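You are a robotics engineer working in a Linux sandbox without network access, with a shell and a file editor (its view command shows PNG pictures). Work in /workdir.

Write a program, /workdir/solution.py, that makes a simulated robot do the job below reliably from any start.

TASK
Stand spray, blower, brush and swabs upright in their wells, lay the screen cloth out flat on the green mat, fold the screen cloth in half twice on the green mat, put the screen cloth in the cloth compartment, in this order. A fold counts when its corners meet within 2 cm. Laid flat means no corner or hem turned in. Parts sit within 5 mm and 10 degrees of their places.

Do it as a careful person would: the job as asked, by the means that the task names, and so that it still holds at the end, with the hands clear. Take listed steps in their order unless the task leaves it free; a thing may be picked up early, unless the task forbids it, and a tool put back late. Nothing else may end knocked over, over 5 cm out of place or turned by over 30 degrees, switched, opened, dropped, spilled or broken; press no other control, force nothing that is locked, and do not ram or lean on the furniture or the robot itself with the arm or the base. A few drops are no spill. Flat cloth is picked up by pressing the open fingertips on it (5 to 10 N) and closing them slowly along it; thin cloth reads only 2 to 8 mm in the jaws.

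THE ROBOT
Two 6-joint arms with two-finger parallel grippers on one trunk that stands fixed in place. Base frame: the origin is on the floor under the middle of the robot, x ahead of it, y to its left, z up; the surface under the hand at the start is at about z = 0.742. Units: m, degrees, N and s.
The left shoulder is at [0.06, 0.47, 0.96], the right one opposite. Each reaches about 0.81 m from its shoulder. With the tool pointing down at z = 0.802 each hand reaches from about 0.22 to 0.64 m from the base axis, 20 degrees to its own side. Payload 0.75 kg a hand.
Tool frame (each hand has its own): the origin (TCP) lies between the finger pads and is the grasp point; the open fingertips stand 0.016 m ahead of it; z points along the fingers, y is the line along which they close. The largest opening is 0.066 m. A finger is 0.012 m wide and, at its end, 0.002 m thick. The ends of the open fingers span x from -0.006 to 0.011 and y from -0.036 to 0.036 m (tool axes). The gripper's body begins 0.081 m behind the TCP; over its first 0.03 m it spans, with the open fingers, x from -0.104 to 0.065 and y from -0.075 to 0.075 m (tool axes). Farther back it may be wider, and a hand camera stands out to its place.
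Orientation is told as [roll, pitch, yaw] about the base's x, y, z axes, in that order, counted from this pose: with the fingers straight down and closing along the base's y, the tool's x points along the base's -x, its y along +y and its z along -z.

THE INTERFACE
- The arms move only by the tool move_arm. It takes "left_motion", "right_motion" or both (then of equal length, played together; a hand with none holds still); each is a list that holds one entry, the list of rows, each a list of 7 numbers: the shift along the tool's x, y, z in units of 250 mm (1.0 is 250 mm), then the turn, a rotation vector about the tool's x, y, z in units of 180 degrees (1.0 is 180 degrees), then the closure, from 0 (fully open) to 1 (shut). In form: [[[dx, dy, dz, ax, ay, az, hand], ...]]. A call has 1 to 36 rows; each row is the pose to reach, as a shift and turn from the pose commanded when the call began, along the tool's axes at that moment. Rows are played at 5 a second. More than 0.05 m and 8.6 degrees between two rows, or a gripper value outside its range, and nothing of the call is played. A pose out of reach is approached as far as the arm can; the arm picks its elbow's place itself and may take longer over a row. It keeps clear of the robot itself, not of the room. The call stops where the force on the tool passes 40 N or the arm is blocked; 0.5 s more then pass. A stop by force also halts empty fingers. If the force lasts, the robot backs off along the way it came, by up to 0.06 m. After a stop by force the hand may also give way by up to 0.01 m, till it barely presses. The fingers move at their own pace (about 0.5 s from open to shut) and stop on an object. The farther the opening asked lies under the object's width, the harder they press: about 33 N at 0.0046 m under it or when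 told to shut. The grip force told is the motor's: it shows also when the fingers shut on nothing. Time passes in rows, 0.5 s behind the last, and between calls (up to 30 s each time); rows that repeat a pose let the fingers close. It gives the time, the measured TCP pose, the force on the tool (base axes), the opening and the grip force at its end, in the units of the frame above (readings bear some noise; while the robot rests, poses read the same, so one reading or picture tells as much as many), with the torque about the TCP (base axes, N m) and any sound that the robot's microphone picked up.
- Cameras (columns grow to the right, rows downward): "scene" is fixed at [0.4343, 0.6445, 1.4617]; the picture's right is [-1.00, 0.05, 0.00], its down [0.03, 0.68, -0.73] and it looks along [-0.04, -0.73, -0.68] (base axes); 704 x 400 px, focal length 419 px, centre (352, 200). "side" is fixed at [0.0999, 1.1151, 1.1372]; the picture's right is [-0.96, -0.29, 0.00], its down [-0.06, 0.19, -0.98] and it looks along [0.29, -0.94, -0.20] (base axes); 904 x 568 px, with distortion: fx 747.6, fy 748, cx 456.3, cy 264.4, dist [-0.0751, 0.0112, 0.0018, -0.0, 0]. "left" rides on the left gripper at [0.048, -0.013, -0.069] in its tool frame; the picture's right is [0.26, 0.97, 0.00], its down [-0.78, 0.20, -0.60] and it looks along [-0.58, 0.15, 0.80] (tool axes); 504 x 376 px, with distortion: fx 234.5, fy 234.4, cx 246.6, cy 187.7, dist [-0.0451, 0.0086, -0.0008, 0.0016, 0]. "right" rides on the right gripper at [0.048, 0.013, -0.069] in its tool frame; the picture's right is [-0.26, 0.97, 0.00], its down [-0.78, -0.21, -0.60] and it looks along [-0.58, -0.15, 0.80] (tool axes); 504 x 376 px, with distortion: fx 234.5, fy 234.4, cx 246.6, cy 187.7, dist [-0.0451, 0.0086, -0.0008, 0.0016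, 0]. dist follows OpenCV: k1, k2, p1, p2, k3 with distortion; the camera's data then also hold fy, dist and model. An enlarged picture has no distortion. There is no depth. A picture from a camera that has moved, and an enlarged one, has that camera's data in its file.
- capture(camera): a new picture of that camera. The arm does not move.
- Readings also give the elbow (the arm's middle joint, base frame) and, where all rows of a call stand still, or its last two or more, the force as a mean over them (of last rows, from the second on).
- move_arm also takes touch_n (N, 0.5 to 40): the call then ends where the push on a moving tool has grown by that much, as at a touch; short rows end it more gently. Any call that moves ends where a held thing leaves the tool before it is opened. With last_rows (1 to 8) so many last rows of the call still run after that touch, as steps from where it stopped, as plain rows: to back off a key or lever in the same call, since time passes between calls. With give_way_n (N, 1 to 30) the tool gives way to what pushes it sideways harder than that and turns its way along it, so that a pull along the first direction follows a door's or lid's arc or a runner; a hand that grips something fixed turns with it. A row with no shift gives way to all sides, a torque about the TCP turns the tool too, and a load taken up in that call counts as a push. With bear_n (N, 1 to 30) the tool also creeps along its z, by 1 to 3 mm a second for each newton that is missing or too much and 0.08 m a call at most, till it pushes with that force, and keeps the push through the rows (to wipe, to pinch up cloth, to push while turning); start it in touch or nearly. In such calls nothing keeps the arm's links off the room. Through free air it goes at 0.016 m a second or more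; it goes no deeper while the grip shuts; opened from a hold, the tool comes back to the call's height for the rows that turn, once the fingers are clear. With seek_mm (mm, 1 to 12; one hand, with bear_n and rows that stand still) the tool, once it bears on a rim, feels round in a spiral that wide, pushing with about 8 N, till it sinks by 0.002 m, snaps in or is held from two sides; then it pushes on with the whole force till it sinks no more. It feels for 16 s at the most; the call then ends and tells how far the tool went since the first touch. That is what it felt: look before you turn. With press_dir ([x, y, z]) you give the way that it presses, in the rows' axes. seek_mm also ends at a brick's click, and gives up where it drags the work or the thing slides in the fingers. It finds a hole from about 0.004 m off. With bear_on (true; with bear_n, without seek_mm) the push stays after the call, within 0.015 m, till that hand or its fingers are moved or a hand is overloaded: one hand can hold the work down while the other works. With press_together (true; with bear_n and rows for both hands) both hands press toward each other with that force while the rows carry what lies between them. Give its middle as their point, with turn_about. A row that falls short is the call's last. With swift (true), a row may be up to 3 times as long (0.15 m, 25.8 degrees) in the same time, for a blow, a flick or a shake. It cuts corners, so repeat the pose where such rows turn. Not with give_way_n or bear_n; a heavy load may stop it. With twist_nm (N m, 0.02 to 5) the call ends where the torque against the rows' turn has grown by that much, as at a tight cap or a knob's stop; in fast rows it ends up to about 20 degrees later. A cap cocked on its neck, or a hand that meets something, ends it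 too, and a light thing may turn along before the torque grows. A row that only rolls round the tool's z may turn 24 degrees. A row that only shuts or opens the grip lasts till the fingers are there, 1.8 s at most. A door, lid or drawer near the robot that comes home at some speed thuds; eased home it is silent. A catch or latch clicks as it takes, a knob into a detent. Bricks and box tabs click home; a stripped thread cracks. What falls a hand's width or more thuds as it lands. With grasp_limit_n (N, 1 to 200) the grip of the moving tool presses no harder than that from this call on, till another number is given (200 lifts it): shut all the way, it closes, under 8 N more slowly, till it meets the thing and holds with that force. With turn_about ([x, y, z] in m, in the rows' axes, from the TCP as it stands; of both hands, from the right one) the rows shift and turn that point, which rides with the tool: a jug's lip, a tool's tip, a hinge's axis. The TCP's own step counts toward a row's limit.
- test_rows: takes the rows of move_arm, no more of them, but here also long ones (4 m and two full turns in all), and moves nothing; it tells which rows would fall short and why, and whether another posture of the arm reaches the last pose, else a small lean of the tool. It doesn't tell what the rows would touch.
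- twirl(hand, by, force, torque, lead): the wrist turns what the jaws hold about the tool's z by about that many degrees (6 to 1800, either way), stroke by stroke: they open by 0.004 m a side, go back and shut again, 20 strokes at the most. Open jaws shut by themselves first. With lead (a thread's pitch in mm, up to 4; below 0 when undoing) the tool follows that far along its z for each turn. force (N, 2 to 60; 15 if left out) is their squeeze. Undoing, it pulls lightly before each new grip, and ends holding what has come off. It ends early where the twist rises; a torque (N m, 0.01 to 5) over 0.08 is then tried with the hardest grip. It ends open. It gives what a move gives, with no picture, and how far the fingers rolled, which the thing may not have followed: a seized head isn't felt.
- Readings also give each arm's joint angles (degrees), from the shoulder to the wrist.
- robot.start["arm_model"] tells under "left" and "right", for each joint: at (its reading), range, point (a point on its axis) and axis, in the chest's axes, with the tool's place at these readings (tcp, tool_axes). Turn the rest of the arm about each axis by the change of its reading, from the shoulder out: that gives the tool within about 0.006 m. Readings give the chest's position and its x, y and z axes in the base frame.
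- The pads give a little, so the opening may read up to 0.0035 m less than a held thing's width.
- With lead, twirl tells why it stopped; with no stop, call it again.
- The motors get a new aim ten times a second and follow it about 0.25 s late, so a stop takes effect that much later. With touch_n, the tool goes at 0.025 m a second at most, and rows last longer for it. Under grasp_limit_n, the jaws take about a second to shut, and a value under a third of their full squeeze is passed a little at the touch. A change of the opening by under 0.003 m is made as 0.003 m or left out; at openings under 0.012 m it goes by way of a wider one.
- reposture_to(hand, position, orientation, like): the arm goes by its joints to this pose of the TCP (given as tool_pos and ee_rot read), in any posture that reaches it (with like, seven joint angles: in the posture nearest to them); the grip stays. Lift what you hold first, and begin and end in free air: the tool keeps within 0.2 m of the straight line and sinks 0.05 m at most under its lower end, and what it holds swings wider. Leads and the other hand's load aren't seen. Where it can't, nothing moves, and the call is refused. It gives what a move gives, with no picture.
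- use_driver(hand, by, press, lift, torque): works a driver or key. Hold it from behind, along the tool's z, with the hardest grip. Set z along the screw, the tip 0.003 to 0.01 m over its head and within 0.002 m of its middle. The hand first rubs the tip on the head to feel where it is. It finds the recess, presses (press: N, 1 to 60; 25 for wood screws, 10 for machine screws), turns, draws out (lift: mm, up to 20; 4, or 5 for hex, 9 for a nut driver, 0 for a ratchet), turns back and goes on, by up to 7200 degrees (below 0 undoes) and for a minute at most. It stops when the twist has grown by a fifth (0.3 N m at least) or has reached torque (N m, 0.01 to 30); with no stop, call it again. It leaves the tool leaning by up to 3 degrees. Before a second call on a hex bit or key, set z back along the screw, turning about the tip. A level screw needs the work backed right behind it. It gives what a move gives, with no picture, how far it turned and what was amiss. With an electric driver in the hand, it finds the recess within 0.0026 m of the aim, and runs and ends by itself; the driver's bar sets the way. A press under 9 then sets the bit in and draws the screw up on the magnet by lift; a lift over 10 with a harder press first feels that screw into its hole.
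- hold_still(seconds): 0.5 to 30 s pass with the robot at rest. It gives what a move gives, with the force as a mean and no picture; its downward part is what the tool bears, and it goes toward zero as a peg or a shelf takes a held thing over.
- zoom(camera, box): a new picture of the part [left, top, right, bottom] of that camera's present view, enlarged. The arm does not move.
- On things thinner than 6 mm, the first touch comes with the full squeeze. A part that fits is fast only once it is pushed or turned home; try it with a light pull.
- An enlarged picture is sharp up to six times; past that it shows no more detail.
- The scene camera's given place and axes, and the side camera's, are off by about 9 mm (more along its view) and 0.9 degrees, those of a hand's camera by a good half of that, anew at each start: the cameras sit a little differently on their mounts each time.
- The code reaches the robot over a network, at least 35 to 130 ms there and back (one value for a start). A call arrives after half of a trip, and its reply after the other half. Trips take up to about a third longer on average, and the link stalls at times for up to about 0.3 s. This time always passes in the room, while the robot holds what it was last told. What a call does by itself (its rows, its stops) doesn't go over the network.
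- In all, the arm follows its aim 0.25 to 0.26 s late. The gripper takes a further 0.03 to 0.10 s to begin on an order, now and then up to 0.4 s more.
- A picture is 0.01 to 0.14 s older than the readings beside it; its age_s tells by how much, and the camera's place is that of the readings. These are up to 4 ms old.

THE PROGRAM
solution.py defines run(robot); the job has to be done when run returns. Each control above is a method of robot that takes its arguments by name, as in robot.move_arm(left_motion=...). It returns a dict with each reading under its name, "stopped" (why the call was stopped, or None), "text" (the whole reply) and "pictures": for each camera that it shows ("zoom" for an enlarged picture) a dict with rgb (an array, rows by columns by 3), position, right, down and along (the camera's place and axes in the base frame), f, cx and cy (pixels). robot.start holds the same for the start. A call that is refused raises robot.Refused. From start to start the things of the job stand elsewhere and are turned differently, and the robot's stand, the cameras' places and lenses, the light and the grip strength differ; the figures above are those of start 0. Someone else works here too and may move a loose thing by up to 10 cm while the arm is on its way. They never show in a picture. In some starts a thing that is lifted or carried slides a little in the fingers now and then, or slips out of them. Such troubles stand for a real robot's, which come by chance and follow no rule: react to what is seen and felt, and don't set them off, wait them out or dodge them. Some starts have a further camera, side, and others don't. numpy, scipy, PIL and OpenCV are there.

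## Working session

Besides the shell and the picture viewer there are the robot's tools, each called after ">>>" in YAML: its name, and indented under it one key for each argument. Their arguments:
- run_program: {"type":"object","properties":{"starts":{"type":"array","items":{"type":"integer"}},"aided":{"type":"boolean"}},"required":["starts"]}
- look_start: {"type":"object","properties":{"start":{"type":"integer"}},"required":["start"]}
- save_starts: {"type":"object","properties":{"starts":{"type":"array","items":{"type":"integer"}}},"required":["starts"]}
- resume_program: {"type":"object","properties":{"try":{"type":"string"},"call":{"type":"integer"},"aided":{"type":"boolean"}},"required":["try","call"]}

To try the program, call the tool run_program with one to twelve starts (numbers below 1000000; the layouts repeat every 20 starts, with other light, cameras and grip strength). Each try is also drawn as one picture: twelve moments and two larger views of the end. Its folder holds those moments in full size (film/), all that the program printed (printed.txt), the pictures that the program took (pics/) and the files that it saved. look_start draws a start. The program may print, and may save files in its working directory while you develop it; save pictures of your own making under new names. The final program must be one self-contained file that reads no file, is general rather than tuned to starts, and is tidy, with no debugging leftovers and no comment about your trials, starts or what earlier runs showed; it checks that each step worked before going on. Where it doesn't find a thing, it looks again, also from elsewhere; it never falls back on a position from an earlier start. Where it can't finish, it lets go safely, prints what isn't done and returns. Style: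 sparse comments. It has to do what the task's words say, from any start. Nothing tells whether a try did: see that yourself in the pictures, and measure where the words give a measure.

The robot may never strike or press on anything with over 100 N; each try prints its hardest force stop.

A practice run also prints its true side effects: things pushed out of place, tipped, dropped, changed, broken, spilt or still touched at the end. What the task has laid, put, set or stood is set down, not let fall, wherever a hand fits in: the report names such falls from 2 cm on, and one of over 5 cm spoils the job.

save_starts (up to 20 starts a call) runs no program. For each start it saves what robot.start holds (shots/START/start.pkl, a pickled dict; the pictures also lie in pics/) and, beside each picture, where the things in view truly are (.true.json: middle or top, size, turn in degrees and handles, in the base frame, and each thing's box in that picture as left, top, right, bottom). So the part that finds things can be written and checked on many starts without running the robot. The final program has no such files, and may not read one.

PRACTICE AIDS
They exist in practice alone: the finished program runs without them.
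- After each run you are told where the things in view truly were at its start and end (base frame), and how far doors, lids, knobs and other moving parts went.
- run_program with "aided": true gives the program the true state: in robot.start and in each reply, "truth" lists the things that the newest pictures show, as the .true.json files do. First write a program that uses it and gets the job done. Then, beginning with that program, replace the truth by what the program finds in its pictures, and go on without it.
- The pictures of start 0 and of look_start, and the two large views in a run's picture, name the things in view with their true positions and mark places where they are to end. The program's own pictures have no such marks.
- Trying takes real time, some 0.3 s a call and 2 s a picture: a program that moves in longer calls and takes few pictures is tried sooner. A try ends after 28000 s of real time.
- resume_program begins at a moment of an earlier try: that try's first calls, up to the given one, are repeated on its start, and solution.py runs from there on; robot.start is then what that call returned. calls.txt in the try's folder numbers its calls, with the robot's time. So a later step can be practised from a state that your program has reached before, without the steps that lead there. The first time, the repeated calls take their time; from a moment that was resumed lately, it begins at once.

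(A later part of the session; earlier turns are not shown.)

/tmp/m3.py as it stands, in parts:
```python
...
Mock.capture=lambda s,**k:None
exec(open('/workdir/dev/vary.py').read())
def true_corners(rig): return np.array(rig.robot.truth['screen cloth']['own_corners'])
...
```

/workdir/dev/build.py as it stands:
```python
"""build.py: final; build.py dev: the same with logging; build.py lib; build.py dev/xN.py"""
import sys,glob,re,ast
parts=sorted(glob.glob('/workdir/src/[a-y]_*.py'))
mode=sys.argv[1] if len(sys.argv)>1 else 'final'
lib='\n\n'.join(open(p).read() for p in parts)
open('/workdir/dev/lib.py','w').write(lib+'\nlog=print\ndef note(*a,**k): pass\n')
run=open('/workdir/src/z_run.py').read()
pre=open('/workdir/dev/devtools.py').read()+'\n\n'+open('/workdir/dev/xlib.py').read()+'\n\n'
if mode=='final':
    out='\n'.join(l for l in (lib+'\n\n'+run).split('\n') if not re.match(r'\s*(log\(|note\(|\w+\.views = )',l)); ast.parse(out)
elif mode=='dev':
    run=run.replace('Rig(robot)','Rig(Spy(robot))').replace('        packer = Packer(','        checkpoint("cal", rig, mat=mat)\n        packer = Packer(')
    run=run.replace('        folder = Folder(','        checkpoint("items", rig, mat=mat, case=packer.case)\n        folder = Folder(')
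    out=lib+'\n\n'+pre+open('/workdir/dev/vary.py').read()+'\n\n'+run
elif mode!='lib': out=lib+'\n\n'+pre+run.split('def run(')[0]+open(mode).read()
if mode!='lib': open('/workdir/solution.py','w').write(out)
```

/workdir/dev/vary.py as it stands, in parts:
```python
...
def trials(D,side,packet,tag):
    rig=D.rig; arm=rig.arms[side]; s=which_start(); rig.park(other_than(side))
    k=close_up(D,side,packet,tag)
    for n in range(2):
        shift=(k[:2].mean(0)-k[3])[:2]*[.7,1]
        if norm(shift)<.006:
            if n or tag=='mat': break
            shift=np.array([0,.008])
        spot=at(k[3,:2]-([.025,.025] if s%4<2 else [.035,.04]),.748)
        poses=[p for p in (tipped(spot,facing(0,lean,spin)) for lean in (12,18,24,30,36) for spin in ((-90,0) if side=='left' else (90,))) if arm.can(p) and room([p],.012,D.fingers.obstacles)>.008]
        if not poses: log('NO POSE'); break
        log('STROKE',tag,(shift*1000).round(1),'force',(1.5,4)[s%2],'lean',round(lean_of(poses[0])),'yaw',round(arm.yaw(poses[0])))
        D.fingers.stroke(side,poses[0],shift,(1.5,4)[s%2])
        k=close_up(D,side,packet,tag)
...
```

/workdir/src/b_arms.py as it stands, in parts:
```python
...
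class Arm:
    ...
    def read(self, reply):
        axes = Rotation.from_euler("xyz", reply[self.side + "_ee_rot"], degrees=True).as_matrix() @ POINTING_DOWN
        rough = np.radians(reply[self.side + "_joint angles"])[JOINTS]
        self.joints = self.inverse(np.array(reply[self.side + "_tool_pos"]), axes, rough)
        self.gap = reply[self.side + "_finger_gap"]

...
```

```bash
cd /workdir && cat src/g_fingers.py src/z_run.py
```

```text
# ---------------------------------------------------------------- taking and putting down cloth

PINCH = 0.043
PINCH_FORCE = 7
EMPTY = 0.0006
SIGN = {"left": 1, "right": -1}

Grip = namedtuple("Grip", "cost pose way")


def tipped(point, axes):
    """The pose with the fingertips at this point."""
    return point - TIP * axes[:, 2], axes


def pitched(pose, way, degrees):
    """The pose turned about its fingertips, so that they point more to this way."""
    return tipped(tip_of(pose), rotation(np.radians(-degrees) * at(left_of(way), 0)) @ pose[1])


class Fingers:
    """The two hands as they take, carry and put down cloth."""

    def __init__(self, rig, obstacles):
        self.rig, self.arms, self.obstacles = rig, rig.arms, obstacles
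        self.misses = 0

    def holding(self):
        return [side for side in HANDS if self.arms[side].closure > 0.9]

    def tip(self, side):
        return tip_of(self.arms[side].pose)

    def pose(self, side, point, yaw):
        pose = self.arms[side].reach(point, yaw, ahead=TIP)
        if pose is None:
            raise Lost
        return pose

    def grips(self, side, spots, keys=(), swings=(0, 20, -20)):
        """Grips at these spots from which the keys, as (point, turn), can be reached; the best first."""
        arm, grips = self.arms[side], []
        for (cost, middle, way), swing, turn in itertools.product(spots, swings, (90, -90)):
            closing = bearing(way) + swing
            pose = arm.level(at(middle, CLOTH_Z), closing + turn)
            if pose is None or middle[0] < 0.262 or room([pose, raised(pose, 0.05)], PINCH, self.obstacles) < 0.006:
                continue
            route = [pose, arm.reach(pose[0] + 0.12 * UP, closing + turn)]
            route += [arm.reach(key, closing + turn + more, ahead=TIP) for key, more in keys]
            if all(route):
                rolls = np.array([wrap(arm.yaw(step) - arm.outward(step[0])) for step in route])
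                if abs(np.diff(rolls)).max() < 170:
                    grips.append(Grip(cost + abs(swing) / 10 + lean_of(pose) / 20 + abs(rolls).max() / 120, pose, towards(closing)))
        return sorted(grips, key=lambda grip: grip.cost)

    def approach(self, sheet, poses, opening, height, reach=0.01):
        """Checks from close by where the cloth is, and brings the open fingers down to this height over the poses."""
        rig, over = self.rig, {side: self.arms[side].above(pose, 0.12) for side, pose in poses.items()}
        closures = dict.fromkeys(poses, 1 - opening / JAW)
        if rig.move(speed=0.22, closures=closures, **over):
            rig.park(*poses)
            if rig.move(speed=0.22, closures=closures, **over):
                raise Lost
        if sheet:
            poses = {side: (pose[0] + at(sheet.shift_in(rig.look(side), tip_of(pose)[:2], reach), 0), pose[1])
                     for side, pose in poses.items()}
        stopped = rig.move(speed=0.14, **{side: raised(pose, height + 0.02) for side, pose in poses.items()})
        rig.settle(*poses, within=0.0015)
        log("  settled", [(s, ((a.pose[0] - a.goal[0]) * 1000).round(1), np.degrees(a.joints - a.wanted).round(1), a.aim_known) for s, a in self.arms.items() if s in poses])
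        if stopped or any(norm(self.arms[side].pose[0] - self.arms[side].goal[0]) > 0.008 for side in poses):
            raise Lost
        rig.move(speed=0.06, relax=False, **{side: raised(pose, height) for side, pose in poses.items()})

    def pinch(self, sheet, grips, opening=PINCH, height=0.002, tries=3):
        """Presses the open fingertips on the cloth and closes them. A hand that misses tries again farther in."""
        self.misses += 1
        for attempt in range(tries):
            self.approach(sheet, {side: (grip.pose[0] + at(grip.way, 0) * 0.004 * attempt, grip.pose[1])
                                  for side, grip in grips.items()}, opening, height, 0.03 if attempt else 0.01)
            for side in grips:
                self.rig.press(side, PINCH_FORCE, bear_on=True)
            for side in grips:
                for rows in (6, 2, 2):
                    if not self.rig.press(side, PINCH_FORCE, 0.0, rows=rows):
                        break
            goals = {side: self.arms[side].goal for side in grips}
            for lift in (0.004, 0.018):
                self.rig.move(speed=0.06, **{side: raised(goal, lift) for side, goal in goals.items()})
            log("pinched", [(side, self.arms[side].gap) for side in grips])
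            grips = {side: grip for side, grip in grips.items() if self.arms[side].gap < EMPTY}
            if not grips:
                self.misses = 0
                return
        raise Lost

    def scoop(self, sheet, edge, way, tilt, opening=0.036):
        """Takes all layers at an edge with the right hand: one finger stays on them while the other sweeps in."""
        arm = self.arms["right"]
        pose = arm.level(at(edge + way * (opening / 2 - 0.006), CLOTH_Z), bearing(way) - 90)
        if pose is None:
            raise Lost
        self.approach(sheet, {"right": pitched(pose, way, tilt)}, opening, 0.002)
        if self.rub({"right": way * opening / 2}, np.linspace(opening, 0, 9)[1:], PINCH_FORCE):
            self.rig.press("right", PINCH_FORCE, 0.0, rows=2)
        self.carry(0.06, right=[raised(arm.goal, 0.004), raised(arm.goal, 0.014)])
        log("scooped", arm.gap, (self.tip("right")[:2] - edge) @ way)

    def carry(self, speed, **routes):
        stopped = self.rig.move(speed=speed, **routes)
        if stopped or any(self.arms[side].gap < EMPTY for side in routes):
            raise Lost

    def rub(self, shifts, openings, force):
        """Presses each hand on the mat and slides it by its shift, through these openings. Gives the reason of a stop."""
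        plans = {}
        for side, shift in shifts.items():
            arm = self.arms[side]
            self.rig.press(side, force, bear_on=True)
            plans[side] = [(arm.inverse(arm.aim[0] + at(shift, 0) * row / len(openings), arm.aim[1], arm.wanted), 1 - opening / JAW)
                           for row, opening in enumerate(openings, 1)]
        aside = {"press_dir": (-UP @ arm.aim[1]).tolist()} if len(shifts) == 1 else {}
        stopped = self.rig.send(plans, bear_n=force, **aside)
        for side in shifts:
            arm = self.arms[side]
            arm.aim = (at(arm.aim[0], arm.forward(arm.joints)[0][2]), arm.aim[1])
            arm.goal, arm.wanted, arm.aim_known = arm.pose, arm.joints, False
        return stopped

    def stroke(self, side, pose, shift, force=2, opening=0.012):
        """Sets the fingertips down lightly and slides them by the shift."""
        self.approach(None, {side: pose}, opening, 0.006)
        self.rig.press(side, force, rows=5, bear_on=True)
        goal = self.tip(side)[:2] + shift
        for _ in range(3):
            rest = goal - self.tip(side)[:2]
            if norm(rest) < 0.002 or self.rub({side: rest}, [opening] * (3 + int(norm(rest) / 0.005)), force):
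                break
            log("   stroked", ((self.tip(side)[:2] - goal + shift) * 1000).round(1), round((self.tip(side)[2] - MAT_Z) * 1000, 1))
        self.rig.move(speed=0.06, relax=False, **{side: raised(self.arms[side].goal, 0.015)})
        self.rig.lift(side)

    def release(self, *sides, opening=0.03):
        if sides:
            self.rig.jaws(dict.fromkeys(sides, opening), rows=3)
            self.rig.lift(*sides)

    def put_down(self):
        """Lays down whatever still hangs from a hand, and lifts both hands clear."""
        self.release(*[side for side in self.holding() if self.arms[side].gap < EMPTY])
        sides = self.holding()
        high = [side for side in sides if self.tip(side)[2] > MAT_Z + 0.04]
        if len(sides) == 1 and high:
            self.rig.park(other_than(sides[0]))
        routes = {side: self.arms[side].reach(np.array([0.45, SIGN[side] * 0.12 - 0.05, MAT_Z + 0.015]),
                                              self.arms[side].yaw(self.arms[side].goal), ahead=TIP) for side in high}
        if routes and all(routes.values()):
            self.rig.move(**routes)
        self.release(*sides)
        self.rig.lift(*HANDS)
# ---------------------------------------------------------------- the job

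def withdraw(rig):
    rig.lift(*HANDS, height=TRAVEL_Z)
    rig.park()


def run(robot):
    rig, items, packer, folder = Rig(robot), kit(), None, None
    try:
        mat = calibrate(rig)
        packer = Packer(rig, mat, items)
        packer.find_case()
        for item in items:
            packer.pack(item)
        packer.heap = packer.heap[:0]
        withdraw(rig)
        folder = Folder(Fingers(rig, packer.obstacles(None)), mat, packer)
        folder.work()
        print("The kit is packed.")
    except Exception as trouble:
        log(traceback.format_exc())
        undone = [f"stand the {item.name} in its well" for item in items if not item.packed]
        undone += CLOTH_STEPS[folder.done if folder else 0:]
        print(f"Stopped: {str(trouble) or type(trouble).__name__}. Not done: {', '.join(undone)}.")
        if packer and packer.held:
            packer.set_down(packer.loose()[0])
        elif folder:
            folder.fingers.put_down()
    withdraw(rig)
```

```bash
cd /workdir && python3 - <<'E'
import re
s=open('dev/vary.py').read()
s=s.replace("for lean in (12,18,24,30,36) for spin in ((-90,0) if side=='left' else (90,))","for lean in ((12,18,24,30,36) if side=='left' else (12,9,6,3,0,15,18)) for spin in ((-90,0) if side=='left' else (90,-90))")
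open('dev/vary.py','w').write(s)
E
python3 dev/build.py dev && cat /tmp/m3.py && timeout 500 python3 /tmp/m3.py 2>&1 | tail -30
```

```text
exec(open('/workdir/dev/mock.py').read().replace("(q<a.limits[:,0]-.01).any() or (q>a.limits[:,1]+.01).any()","False"))
import time,os
os.chdir('/tmp')
run='/workdir/runs/128_start131'; D=mocked(run); rig=D.rig; T0=time.time()
which_start=lambda:SS
def around(p,r): return np.asarray(p)+r*np.array(list(itertools.product((-1,1),(-1,1),(0,))))
Mock.capture=lambda s,**k:None
exec(open('/workdir/dev/vary.py').read())
def true_corners(rig): return np.array(rig.robot.truth['screen cloth']['own_corners'])
ORDER[:]=[1,2,0,3]
for SS,n,side,tag in ((0,'n55_look','left','mat'),(2,'n55_look','left','mat'),(0,'n62_stowed','right','case'),(2,'n62_stowed','right','case')):
    s,t=sheet_of(run+'/%s.pkl'%n); rig.robot.truth={'screen cloth':t}; Rig.look=lambda r,c,box=None:s.views[-1]
    rig.lift(*HANDS,height=.9); rig.move(speed=.22,closures=dict.fromkeys(HANDS,0.0),**{side:rig.vantage(side,at(s.centre,CLOTH_Z),.48)})
    c=at(s.box.point(s.box.size/2-.028),.748); v=rig.vantage(side,c,.27,s.box.yaw); print('vantage',v[0].round(3),lean_of(v),room([v],.066,D.fingers.obstacles))
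    k=true_corners(rig)
    for dy in (0,-.05,-.02,.02):
      for dx in (0,.015):
        spot=at(k[3,:2]-[.025-dx,.025-dy],.748)
        print(dx,dy,[(lean,spin,bool(rig.arms[side].can(p)),round(room([p],.012,D.fingers.obstacles),3)) for lean in (12,18,24) for spin in ((-90,0) if side=='left' else (90,)) for p in [tipped(spot,facing(0,lean,spin))]])
    trials(D,side,s,tag); print(rig.robot.t)
vantage [ 0.381 -0.423  0.928] 0.0 0.05
0 0 [(12, 90, True, np.float64(0.022)), (18, 90, False, np.float64(0.03)), (24, 90, False, np.float64(0.03))]
0.015 0 [(12, 90, True, np.float64(0.012)), (18, 90, False, np.float64(0.021)), (24, 90, False, np.float64(0.029))]
0 -0.05 [(12, 90, False, np.float64(0.022)), (18, 90, False, np.float64(0.027)), (24, 90, False, np.float64(0.022))]
0.015 -0.05 [(12, 90, True, np.float64(0.012)), (18, 90, False, np.float64(0.021)), (24, 90, False, np.float64(0.022))]
0 -0.02 [(12, 90, False, np.float64(0.022)), (18, 90, False, np.float64(0.03)), (24, 90, False, np.float64(0.03))]
0.015 -0.02 [(12, 90, True, np.float64(0.012)), (18, 90, False, np.float64(0.021)), (24, 90, False, np.float64(0.029))]
0 0.02 [(12, 90, True, np.float64(0.023)), (18, 90, False, np.float64(0.03)), (24, 90, False, np.float64(0.029))]
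0.015 0.02 [(12, 90, True, np.float64(0.012)), (18, 90, False, np.float64(0.021)), (24, 90, False, np.float64(0.029))]
CLOSE 7 case base [458, -394, 746] [[1, -1, 6], [-1, 1, 3], [1, 18, 11], [-1, 2, 12]] max 19 centre [0.39, -0.46, 0.749] w 3
STROKE case [0. 8.] force 1.5 lean 12 yaw 90
  settled [('right', array([-0.1, -0. , -0. ]), array([ 0., -0.,  0., -0.,  0.,  0.]), True)]
   stroked [0.  7.9] 4.5
CLOSE 8 case base [458, -394, 746] [[1, -1, 6], [-1, 1, 3], [1, 18, 11], [-1, 2, 12]] max 19 centre [0.39, -0.46, 0.749] w 4
115.80000000000001
vantage [ 0.381 -0.423  0.928] 0.0 0.05
0 0 [(12, 90, True, np.float64(0.022)), (18, 90, False, np.float64(0.03)), (24, 90, False, np.float64(0.03))]
0.015 0 [(12, 90, True, np.float64(0.012)), (18, 90, False, np.float64(0.021)), (24, 90, False, np.float64(0.029))]
0 -0.05 [(12, 90, False, np.float64(0.022)), (18, 90, False, np.float64(0.027)), (24, 90, False, np.float64(0.022))]
0.015 -0.05 [(12, 90, True, np.float64(0.012)), (18, 90, False, np.float64(0.021)), (24, 90, False, np.float64(0.022))]
0 -0.02 [(12, 90, False, np.float64(0.022)), (18, 90, False, np.float64(0.03)), (24, 90, False, np.float64(0.03))]
0.015 -0.02 [(12, 90, True, np.float64(0.012)), (18, 90, False, np.float64(0.021)), (24, 90, False, np.float64(0.029))]
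0 0.02 [(12, 90, True, np.float64(0.023)), (18, 90, False, np.float64(0.03)), (24, 90, False, np.float64(0.029))]
0.015 0.02 [(12, 90, True, np.float64(0.012)), (18, 90, False, np.float64(0.021)), (24, 90, False, np.float64(0.029))]
CLOSE 9 case base [458, -394, 746] [[1, -1, 6], [-1, 1, 3], [1, 18, 11], [-1, 2, 12]] max 19 centre [0.39, -0.46, 0.749] w 4
STROKE case [0. 8.] force 1.5 lean 9 yaw 90
  settled [('right', array([-0.1, -0. , -0. ]), array([ 0., -0.,  0., -0.,  0.,  0.]), True)]
   stroked [0.  7.9] 4.6
CLOSE 10 case base [458, -394, 746] [[1, -1, 6], [-1, 1, 3], [1, 18, 11], [-1, 2, 12]] max 19 centre [0.39, -0.46, 0.749] w 4
140.4
```

```bash
cd /workdir && cat src/b_arms.py
```

```text
# ---------------------------------------------------------------- arms

JOINTS = [0, 1, 3, 4, 5, 6]
# How far each joint trails its aim, by friction and by droop: a fixed part and a part per N m.
FRICTION = np.radians([[0.17, 0.50, 0.48, 0.17, 0.24, 0.20], [0, 0.10, 0, 0, 0, 0]])
DROOP = np.radians([[0, 0.25, 0, 0, 0, 0], [0, 0.17, 0.11, 0.7, 0.38, 0]])
# Error terms of an arm: joint zeros, sag per N m, stand shift, camera shift, camera turn.
ERROR_MEAN = np.r_[np.zeros(6), np.radians([0, 0.04, 0.13, 0, -0.3, 0]), np.zeros(9)]
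ERROR_SPREAD = np.r_[np.radians([1, 1, 1, 3, 1.5, 3]), np.radians([0.01, 0.03, 0.05, 0.3, 0.2, 0.1]),
                     [0.003] * 3, [0.005] * 3, np.radians([0.5] * 3)]

# Balls that fit closely around a hand: x, y, z in its tool frame, and the radius.
HAND_HULL = np.array([(-0.088, 0, -0.115, 0.033), (-0.05, 0, -0.125, 0.035), (0.05, 0, -0.08, 0.03), (0, 0, -0.125, 0.055),
                      (0, -0.05, -0.1, 0.035), (0, 0.05, -0.1, 0.035), (0, 0, -0.17, 0.045), (0, 0, -0.2, 0.045),
                      (0, -0.03, -0.05, 0.025), (0, 0.03, -0.05, 0.025), (0, 0, -0.005, 0.035)])


def other_than(side):
    return HANDS[side == "left"]


class Arm:
    """Kinematics of one arm, with the errors between its readings and its true pose."""

    def __init__(self, side, start):
        model = start["arm_model"][side]
        chest, chest_axes = np.array(start["chest position"]), np.array(start["chest axes"]).T
        self.side = side
        self.zero = np.radians(model["at"])[JOINTS]
        self.pivots = chest + np.array(model["point"])[JOINTS] @ chest_axes.T
        self.hinges = unit(np.array(model["axis"])[JOINTS] @ chest_axes.T)
        u, _, v = np.linalg.svd(chest_axes @ np.array(model["tool_axes"]).T)
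        self.home = (chest + chest_axes @ model["tcp"], u @ v)
        self.shoulder = self.pivots[1]
        self.hand_length = norm(self.home[0] - self.pivots[4])
        self.links = norm(np.diff(self.pivots[[1, 2, 4]], axis=0))
        self.span = self.links.sum()
        upper, lower = unit(np.diff(self.pivots[[1, 2, 4]], axis=0))
        self.straight_elbow = self.zero[2] - np.arccos(upper @ lower)
        position, axes = View(start["pictures"][side]).told
        tcp = np.array(start[side + "_tool_pos"])
        self.mount = (self.home[1].T @ (position - tcp), self.home[1].T @ axes)
        self.errors = ERROR_MEAN.copy()
        self.joints = self.zero.copy()
        self.read(start)
        self.wanted = self.joints.copy()
        self.aim = self.forward(self.joints)[:2]
        self.aim_known = False
        self.goal = self.pose
        self.closure = float(np.clip(1 - self.gap / JAW, 0, 1))

    def forward(self, joints):
        turn, shift, pivots, hinges = np.eye(3), np.zeros(3), [], []
        for pivot, hinge, angle in zip(self.pivots, self.hinges, joints - self.zero):
            pivots.append(turn @ pivot + shift)
            hinges.append(turn @ hinge)
            step = rotation(hinge * angle)
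            shift = shift + turn @ (pivot - step @ pivot)
            turn = turn @ step
        return turn @ self.home[0] + shift, turn @ self.home[1], np.array(pivots), np.array(hinges)

    def inverse(self, position, axes, joints):
        stretch = position - self.hand_length * axes[:, 2] - self.shoulder
        position = position - unit(stretch) * max(0.0, norm(stretch) - self.span + 0.001)
        for _ in range(25):
            p, r, pivots, hinges = self.forward(joints)
            miss = np.r_[position - p, turn_between(r, axes)]
            if norm(miss) < 2e-5:
                break
            jacobian = np.vstack([np.cross(hinges, p - pivots).T, hinges.T])
            step = np.linalg.solve(jacobian.T @ jacobian + 1e-5 * np.eye(6), jacobian.T @ miss)
            joints = joints + step * min(1.0, 0.3 / norm(step))
            joints[2] = max(joints[2], self.straight_elbow + 0.05)
        return joints

    def torques(self, joints):
        tcp, axes, pivots, hinges = self.forward(joints)
        centres = np.array([pivots[0], *((pivots[1:5] + pivots[2:6]) / 2), tcp - axes @ [0.01, 0, 0.095]])
        weights = -9.81 * np.outer([0, 0.8, 0.35, 0.4, 0.12, 0.55], UP)
        return np.array([np.cross(centres[j:] - pivots[j], weights[j:]).sum(0) @ hinges[j] for j in range(6)])

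    def servo_aim(self, joints, way):
        """The joint aim that brings the arm to these joints when it moves this way (-1 to 1 for each)."""
        load = self.torques(joints)
        return joints - DROOP[0] - DROOP[1] * load + way * (FRICTION[0] + FRICTION[1] * abs(load))

    def true_pose(self, joints, errors=None, torques=None):
        errors = self.errors if errors is None else errors
        torques = self.torques(joints) if torques is None else torques
        position, axes = self.forward(joints + errors[:6] + errors[6:12] * torques)[:2]
        return position + errors[12:15], axes

    def joints_for(self, pose, seed):
        """The joint readings at which the tool truly has this pose, or comes near it with the elbow still bent."""
        stretch = pose[0] - self.hand_length * pose[1][:, 2] - self.shoulder
        position = pose[0] - self.errors[12:15] - unit(stretch) * max(0.0, norm(stretch) - self.span + 0.01)
        joints = self.inverse(position, pose[1], seed + self.errors[:6]) - self.errors[:6]
        return joints - self.errors[6:12] * self.torques(joints)

    def camera(self, tool, errors=None):
        errors = self.errors if errors is None else errors
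        return (tool[0] + tool[1] @ (self.mount[0] + errors[15:18]),
                tool[1] @ rotation(errors[18:21]) @ self.mount[1])

    def joints_of(self, view):
        axes = view.told[1] @ self.mount[1].T
        return self.inverse(view.told[0] - axes @ self.mount[0], axes, self.joints)

    def read(self, reply):
        axes = Rotation.from_euler("xyz", reply[self.side + "_ee_rot"], degrees=True).as_matrix() @ POINTING_DOWN
        rough = np.radians(reply[self.side + "_joint angles"])[JOINTS]
        self.joints = self.inverse(np.array(reply[self.side + "_tool_pos"]), axes, rough)
        self.gap = reply[self.side + "_finger_gap"]

    @property
    def pose(self):
        return self.true_pose(self.joints)

    def outward(self, point):
        return bearing(np.asarray(point)[:2] - self.shoulder[:2])

    def can(self, pose):
        """Whether the pose is in reach, clear of the joints' ends and of a straight wrist."""
        position, axes = pose
        stretch = position - self.hand_length * axes[:, 2] - self.shoulder
        if not 0.19 < norm(stretch) < self.span - 0.014:
            return False
        upper = self.upper_arm(stretch)
        forearm = unit(stretch - upper)
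        hinge = unit(np.cross(forearm, axes[:, 2]))
        return (unit(upper)[2] > np.sin(np.radians(11)) and hinge @ np.cross(UP, unit(at(stretch, 0))) > -0.5
                and hinge @ axes[:, 1] > -0.93 and np.cos(np.radians(119)) < forearm @ axes[:, 2] < np.cos(np.radians(20)))

    def upper_arm(self, stretch):
        """From the shoulder to the elbow, when the wrist is this far from the shoulder."""
        length, (upper, lower) = norm(stretch), self.links
        angle = np.arcsin(stretch[2] / length) + np.arccos(min(1.0, (upper ** 2 + length ** 2 - lower ** 2) / (2 * upper * length)))
        return upper * (unit(at(stretch, 0)) * np.cos(angle) + UP * np.sin(angle))

    def hull(self, pose):
        """Centres and radii of balls around the hand and the forearm."""
        wrist = pose[0] - self.hand_length * pose[1][:, 2]
        forearm = np.linspace(wrist, self.shoulder + self.upper_arm(wrist - self.shoulder), 7)
        return np.r_[pose[0] + HAND_HULL[:, :3] @ pose[1].T, forearm], np.r_[HAND_HULL[:, 3], np.full(7, 0.04)]

    def reach(self, point, yaw=None, least=0, most=70, ahead=0.0):
        """The pose at a point that leans outward no more than it has to, or None."""
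        out = self.outward(point)
        for lean in np.arange(least, most + 0.1, 2):
            axes = facing(out, lean, 0 if yaw is None else yaw - out)
            if self.can((point - ahead * axes[:, 2], axes)):
                return point - ahead * axes[:, 2], axes
        return None

    def level(self, point, yaw):
        """The most upright pose that has both fingertips at the height of the point, or None."""
        for lean in sorted(range(-30, 41, 2), key=abs):
            axes = facing(yaw, lean)
            if self.can((point - TIP * axes[:, 2], axes)):
                return point - TIP * axes[:, 2], axes
        return None

    def bulk(self):
        """Balls, as (centre, radius), that enclose the arm and the hand."""
        tcp, axes = self.pose
        joints = self.forward(self.joints + self.errors[:6])[2][[1, 2, 4]]
        chain = np.vstack([self.shoulder - 0.1 * UP, joints, tcp - 0.12 * axes[:, 2]])
        balls = [(p, 0.07) for a, b in zip(chain, chain[1:]) for p in np.linspace(a, b, 6)]
        return balls + [(tcp + axes @ [x, 0, z], radius) for x, z, radius in (
            (-0.05, -0.13, 0.1), (0.02, -0.11, 0.09), (0.06, -0.075, 0.045), (0, -0.055, 0.03 + self.gap / 2),
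            (0, -0.025, 0.02 + self.gap / 2), (0, 0.003, 0.015 + self.gap / 2))]

    def above(self, pose, height):
        """A pose higher up with the same yaw."""
        return self.reach(pose[0] + height * UP, self.yaw(pose)) or (pose[0] + height * UP, pose[1])

    def yaw(self, pose):
        return bearing(-(rotation(-tilt_of(pose)) @ pose[1])[:, 0])

    def blend(self, a, b, part):
        """Orientation between two poses; the roll goes the way round that the wrist allows."""
        def split(pose):
            out = self.outward(pose[0])
            return np.r_[tilt_of(pose), out + wrap(self.yaw(pose) - out)]
        mixed = split(a) * (1 - part) + split(b) * part
        return rotation(mixed[:3]) @ facing(mixed[3])

    def line(self, start, end, count):
        return [(start[0] + (end[0] - start[0]) * k / count, self.blend(start, end, k / count))
                for k in range(1, count + 1)]

    def rows_needed(self, start, end, speed):
        path = [start] + self.line(start, end, 4)
        turn = sum(norm(turn_between(a[1], b[1])) for a, b in zip(path, path[1:]))
        return max(1, int(np.ceil(max(norm(end[0] - start[0]) / (speed / 5), np.degrees(turn) / 6.5))))


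class Rig:
    """The robot, moved and looked through in true coordinates."""

    def __init__(self, robot):
        self.robot = robot
        self.arms = {side: Arm(side, robot.start) for side in HANDS}
        self.scene = View(robot.start["pictures"]["scene"]).told

    def take(self, reply):
        for arm in self.arms.values():
            arm.read(reply)
        return reply

    def send(self, plans, **options):
        """Plays lists of (joint aims, closure). Gives the reason of a stop, or None."""
        rows = {side: [(*self.arms[side].forward(q)[:2], closure) for q, closure in plan]
                for side, plan in plans.items()}
        last = {side: self.arms[side].aim for side in plans}
        steps = []
        for row in zip(*rows.values()):
            row = dict(zip(rows, row))
            turns = {side: turn_between(last[side][1], row[side][1]) for side in row}
            longest = max(max(norm(row[s][0] - last[s][0]) / 0.049, norm(turns[s]) / 0.147) for s in row)
            parts = 1 + int(longest / (3 if options.get("swift") else 1))
            for part in np.arange(1, parts + 1) / parts:
                steps.append({s: (last[s][0] + (row[s][0] - last[s][0]) * part,
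                                  rotation(turns[s] * part) @ last[s][1], row[s][2]) for s in row})
            last = row
        for chunk in np.array_split(np.arange(len(steps)), -(-len(steps) // 36)):
            motions = {}
            for side in plans:
                origin, axes = self.arms[side].aim
                motions[side + "_motion"] = [[
                    [*map(float, axes.T @ (p - origin) / 0.25), *map(float, axes.T @ turn_between(axes, r) / np.pi),
                     float(np.clip(closure, 0, 1))] for p, r, closure in (steps[k][side] for k in chunk)]]
            stopped = self.take(self.robot.move_arm(**motions, **options))["stopped"]
            for side in plans:
                arm = self.arms[side]
                arm.aim, arm.closure = steps[chunk[-1]][side][:2], steps[chunk[-1]][side][2]
                if stopped:
                    arm.aim, arm.goal, arm.wanted = arm.forward(arm.joints)[:2], arm.pose, arm.joints
                    arm.aim_known = False
            if stopped:
                return stopped
        return None

    def follow(self, paths, closures=None, relax=True, **options):
        """Follows equally long lists of true poses, leading each joint by its friction."""
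        plans = {}
        for side, path in paths.items():
            arm = self.arms[side]
            joints, ways = [arm.wanted], [np.zeros(6)]
            for pose in path:
                joints.append(arm.joints_for(pose, joints[-1]))
                ways.append(np.clip(ways[-1] + (joints[-1] - joints[-2]) / np.radians(0.3), -1, 1))
            shut = np.broadcast_to((closures or {}).get(side, arm.closure), len(path))
            plans[side] = [(arm.servo_aim(q, way), c) for q, way, c in zip(joints[1:], ways[1:], shut)]
            if relax:
                plans[side] += [plans[side][-1]] * 2 + [(arm.servo_aim(joints[-1], 0), shut[-1])]
            arm.goal, arm.wanted = path[-1], joints[-1]
        return self.send(plans, **options)

    def paths(self, routes, speed):
        """The rows along straight lines through equally long lists of poses."""
        paths = {side: route[:1] for side, route in routes.items()}
        for leg in list(zip(*routes.values()))[1:]:
            count = max(self.arms[side].rows_needed(paths[side][-1], end, speed) for side, end in zip(routes, leg))
            for side, end in zip(routes, leg):
                paths[side] += self.arms[side].line(paths[side][-1], end, count)
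        return paths

    def gaps(self, paths):
        """The room between the two arms in each row."""
        gaps = []
        for row in zip(*paths.values()):
            (a, a_radii), (b, b_radii) = (arm.hull(dict(zip(paths, row)).get(side, arm.goal)) for side, arm in self.arms.items())
            gaps.append((norm(a[:, None] - b) - a_radii[:, None] - b_radii).min())
        return np.array(gaps)

    def move(self, speed=0.17, closures=None, relax=True, close=False, **routes):
        """Goes in straight lines through a pose, or a list of poses, for each hand given. They may only meet if close."""
        routes = {side: route if isinstance(route, list) else [route] for side, route in routes.items()}
        paths = self.paths({side: [self.arms[side].goal] + route for side, route in routes.items()}, speed)
        gaps = self.gaps(paths)
        if gaps.min() < min(0.0, gaps[0]) - 0.004 and not close:
            log("TOO NEAR", gaps.round(3))
            return "the arms would meet"
        for side in routes:
            arm = self.arms[side]
            if not arm.aim_known and arm.goal[0][2] > TABLE_Z + 0.04:
                self.synchronise(side)
        stopped = self.follow({side: path[1:] for side, path in paths.items()}, closures, relax)
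        for side in routes:
            arm = self.arms[side]
            if abs(arm.wanted - arm.joints).max() > np.radians(2.5) or norm(arm.pose[0] - arm.goal[0]) > 0.009:
                arm.aim_known = False
        return stopped

    def settle(self, *sides, within=0.0012):
        """Nudges the joints until the tools are at their goals."""
        extra = {side: np.zeros(6) for side in sides}
        for side in sides:
            if not self.arms[side].aim_known and self.arms[side].goal[0][2] > TABLE_Z + 0.04:
                self.synchronise(side)
        for _ in range(4):
            plans = {}
            for side in sides:
                arm = self.arms[side]
                miss = arm.wanted - arm.joints
                if norm(arm.pose[0] - arm.goal[0]) > within or norm(miss) > np.radians(1.0):
                    extra[side] = np.where(extra[side] * miss > 0, extra[side], 0) + 0.7 * miss.clip(-0.02, 0.02)
                    push = arm.servo_aim(arm.wanted + extra[side], 0.9 * np.tanh(miss / np.radians(0.04)))
                    plans[side] = [(push, arm.closure)] * 3 + [(arm.servo_aim(arm.wanted, 0), arm.closure)]
            if not plans or self.send(plans):
                return

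    def home_in(self, side, poses):
        """Goes through poses that lie close together, adding at each what the joints fell short by before."""
        arm, way, extra = self.arms[side], np.zeros(6), np.zeros(6)
        for pose in poses:
            joints = arm.joints_for(pose, arm.wanted)
            way = np.clip(way + (joints - arm.wanted) / np.radians(0.3), -1, 1)
            arm.goal, arm.wanted = pose, joints
            if self.send({side: [(arm.servo_aim(joints + extra, way), arm.closure)] * 2}):
                raise Lost
            extra += 0.7 * (joints - arm.joints).clip(-0.01, 0.01)
            log("  home", ((arm.pose[0] - pose[0]) * 1000).round(1), np.degrees(arm.joints - joints).round(2))

    def synchronise(self, side):
        """Makes the controller's aim known again; only in free air."""
        arm = self.arms[side]
        position, axes = arm.forward(arm.servo_aim(arm.wanted, 0))[:2]
        angles = Rotation.from_matrix(axes @ POINTING_DOWN).as_euler("xyz", degrees=True)
        like = np.zeros(7)
        like[JOINTS] = np.degrees(arm.wanted)
        try:
            self.take(self.robot.reposture_to(hand=side, position=position.tolist(), orientation=angles.tolist(),
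                                              like=like.tolist()))
            arm.aim, arm.aim_known = (position, axes), True
        except self.robot.Refused:
            pass

    def jaws(self, openings, rows=2, **options):
        """Sets the opening, in metres, of each hand given."""
        plans = {}
        for side, opening in openings.items():
            arm = self.arms[side]
            still = arm.inverse(*arm.aim, arm.wanted)
            plans[side] = [(still, closure) for closure in np.linspace(arm.closure, 1 - opening / JAW, rows + 1)[1:]]
        return self.send(plans, **options)

    def press(self, side, force, opening=None, rows=3, way=-UP, **options):
        """Bears with a force, straight down unless told otherwise, and may close the fingers meanwhile."""
        arm = self.arms[side]
        opening = JAW * (1 - arm.closure) if opening is None else opening
        aim = arm.aim
        stopped = self.jaws({side: opening}, rows, bear_n=force, press_dir=(way @ aim[1]).tolist(), **options)
        if not stopped:
            arm.aim = (aim[0] + way * (way @ (arm.forward(arm.joints)[0] - aim[0])), aim[1])
        arm.goal, arm.wanted, arm.aim_known = arm.pose, arm.joints, False
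        return stopped

    def look(self, camera, box=None):
        if box is None:
            view = View(self.robot.capture(camera=camera)["pictures"][camera])
        else:
            view = View(self.robot.zoom(camera=camera, box=[int(v) for v in box])["pictures"]["zoom"])
        view.camera, view.tool = camera, None
        view.balls = [ball for side in HANDS if side != camera for ball in self.arms[side].bulk()]
        if camera == "scene":
            view.position, view.axes = self.scene
        else:
            arm = self.arms[camera]
            view.joints, view.gap = arm.joints_of(view), arm.gap
            view.tool = arm.true_pose(view.joints)
            view.position, view.axes = arm.camera(view.tool)
        return view

    def look_at(self, camera, points, margin=1.15):
        """An enlarged picture that takes in these points."""
        frame = View(self.robot.start["pictures"][camera])
        pose = self.scene if camera == "scene" else self.arms[camera].camera(self.arms[camera].pose)
        pixels = np.clip(frame.project(points, pose), 0, frame.size)
        low, high = pixels.min(0), pixels.max(0)
        half = frame.size / 2 * np.clip(((high - low) * margin / frame.size).max(), 1 / 6, 1)
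        middle = np.clip((low + high) / 2, half, frame.size - half)
        if half[0] > 0.45 * frame.size[0]:
            return self.look(camera)
        return self.look(camera, np.round(np.r_[middle - half, middle + half]))

    def lift(self, *sides, height=0.87):
        """Raises those hands straight up that are lower than this."""
        low = {side: self.arms[side].goal for side in sides if self.arms[side].goal[0][2] < height - 0.01}
        if low:
            self.move(relax=False, **{side: [raised(pose, 0.03), self.arms[side].above(pose, max(height - pose[0][2], 0.03))]
                                      for side, pose in low.items()})

    def vantage(self, side, target, distance, heading=None):
        """A pose from which the hand's camera sees the target between the open fingers."""
        arm = self.arms[side]
        for lean in range(0, 62, 3):
            axes = facing(arm.outward(target) if heading is None else heading, lean)
            pose = (target - axes @ (arm.mount[0] + distance * unit([-0.42, 0, 1])), axes)
            if arm.can(pose):
                return pose
        return self.parked(side)

    def parked(self, side):
        arm = self.arms[side]
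        out = 12.0 if side == "left" else 0.0
        return at(arm.shoulder[:2] + 0.27 * towards(out), 1.03), facing(out)

    def park(self, *sides):
        self.move(speed=0.22, **{side: self.parked(side) for side in sides or HANDS})
```

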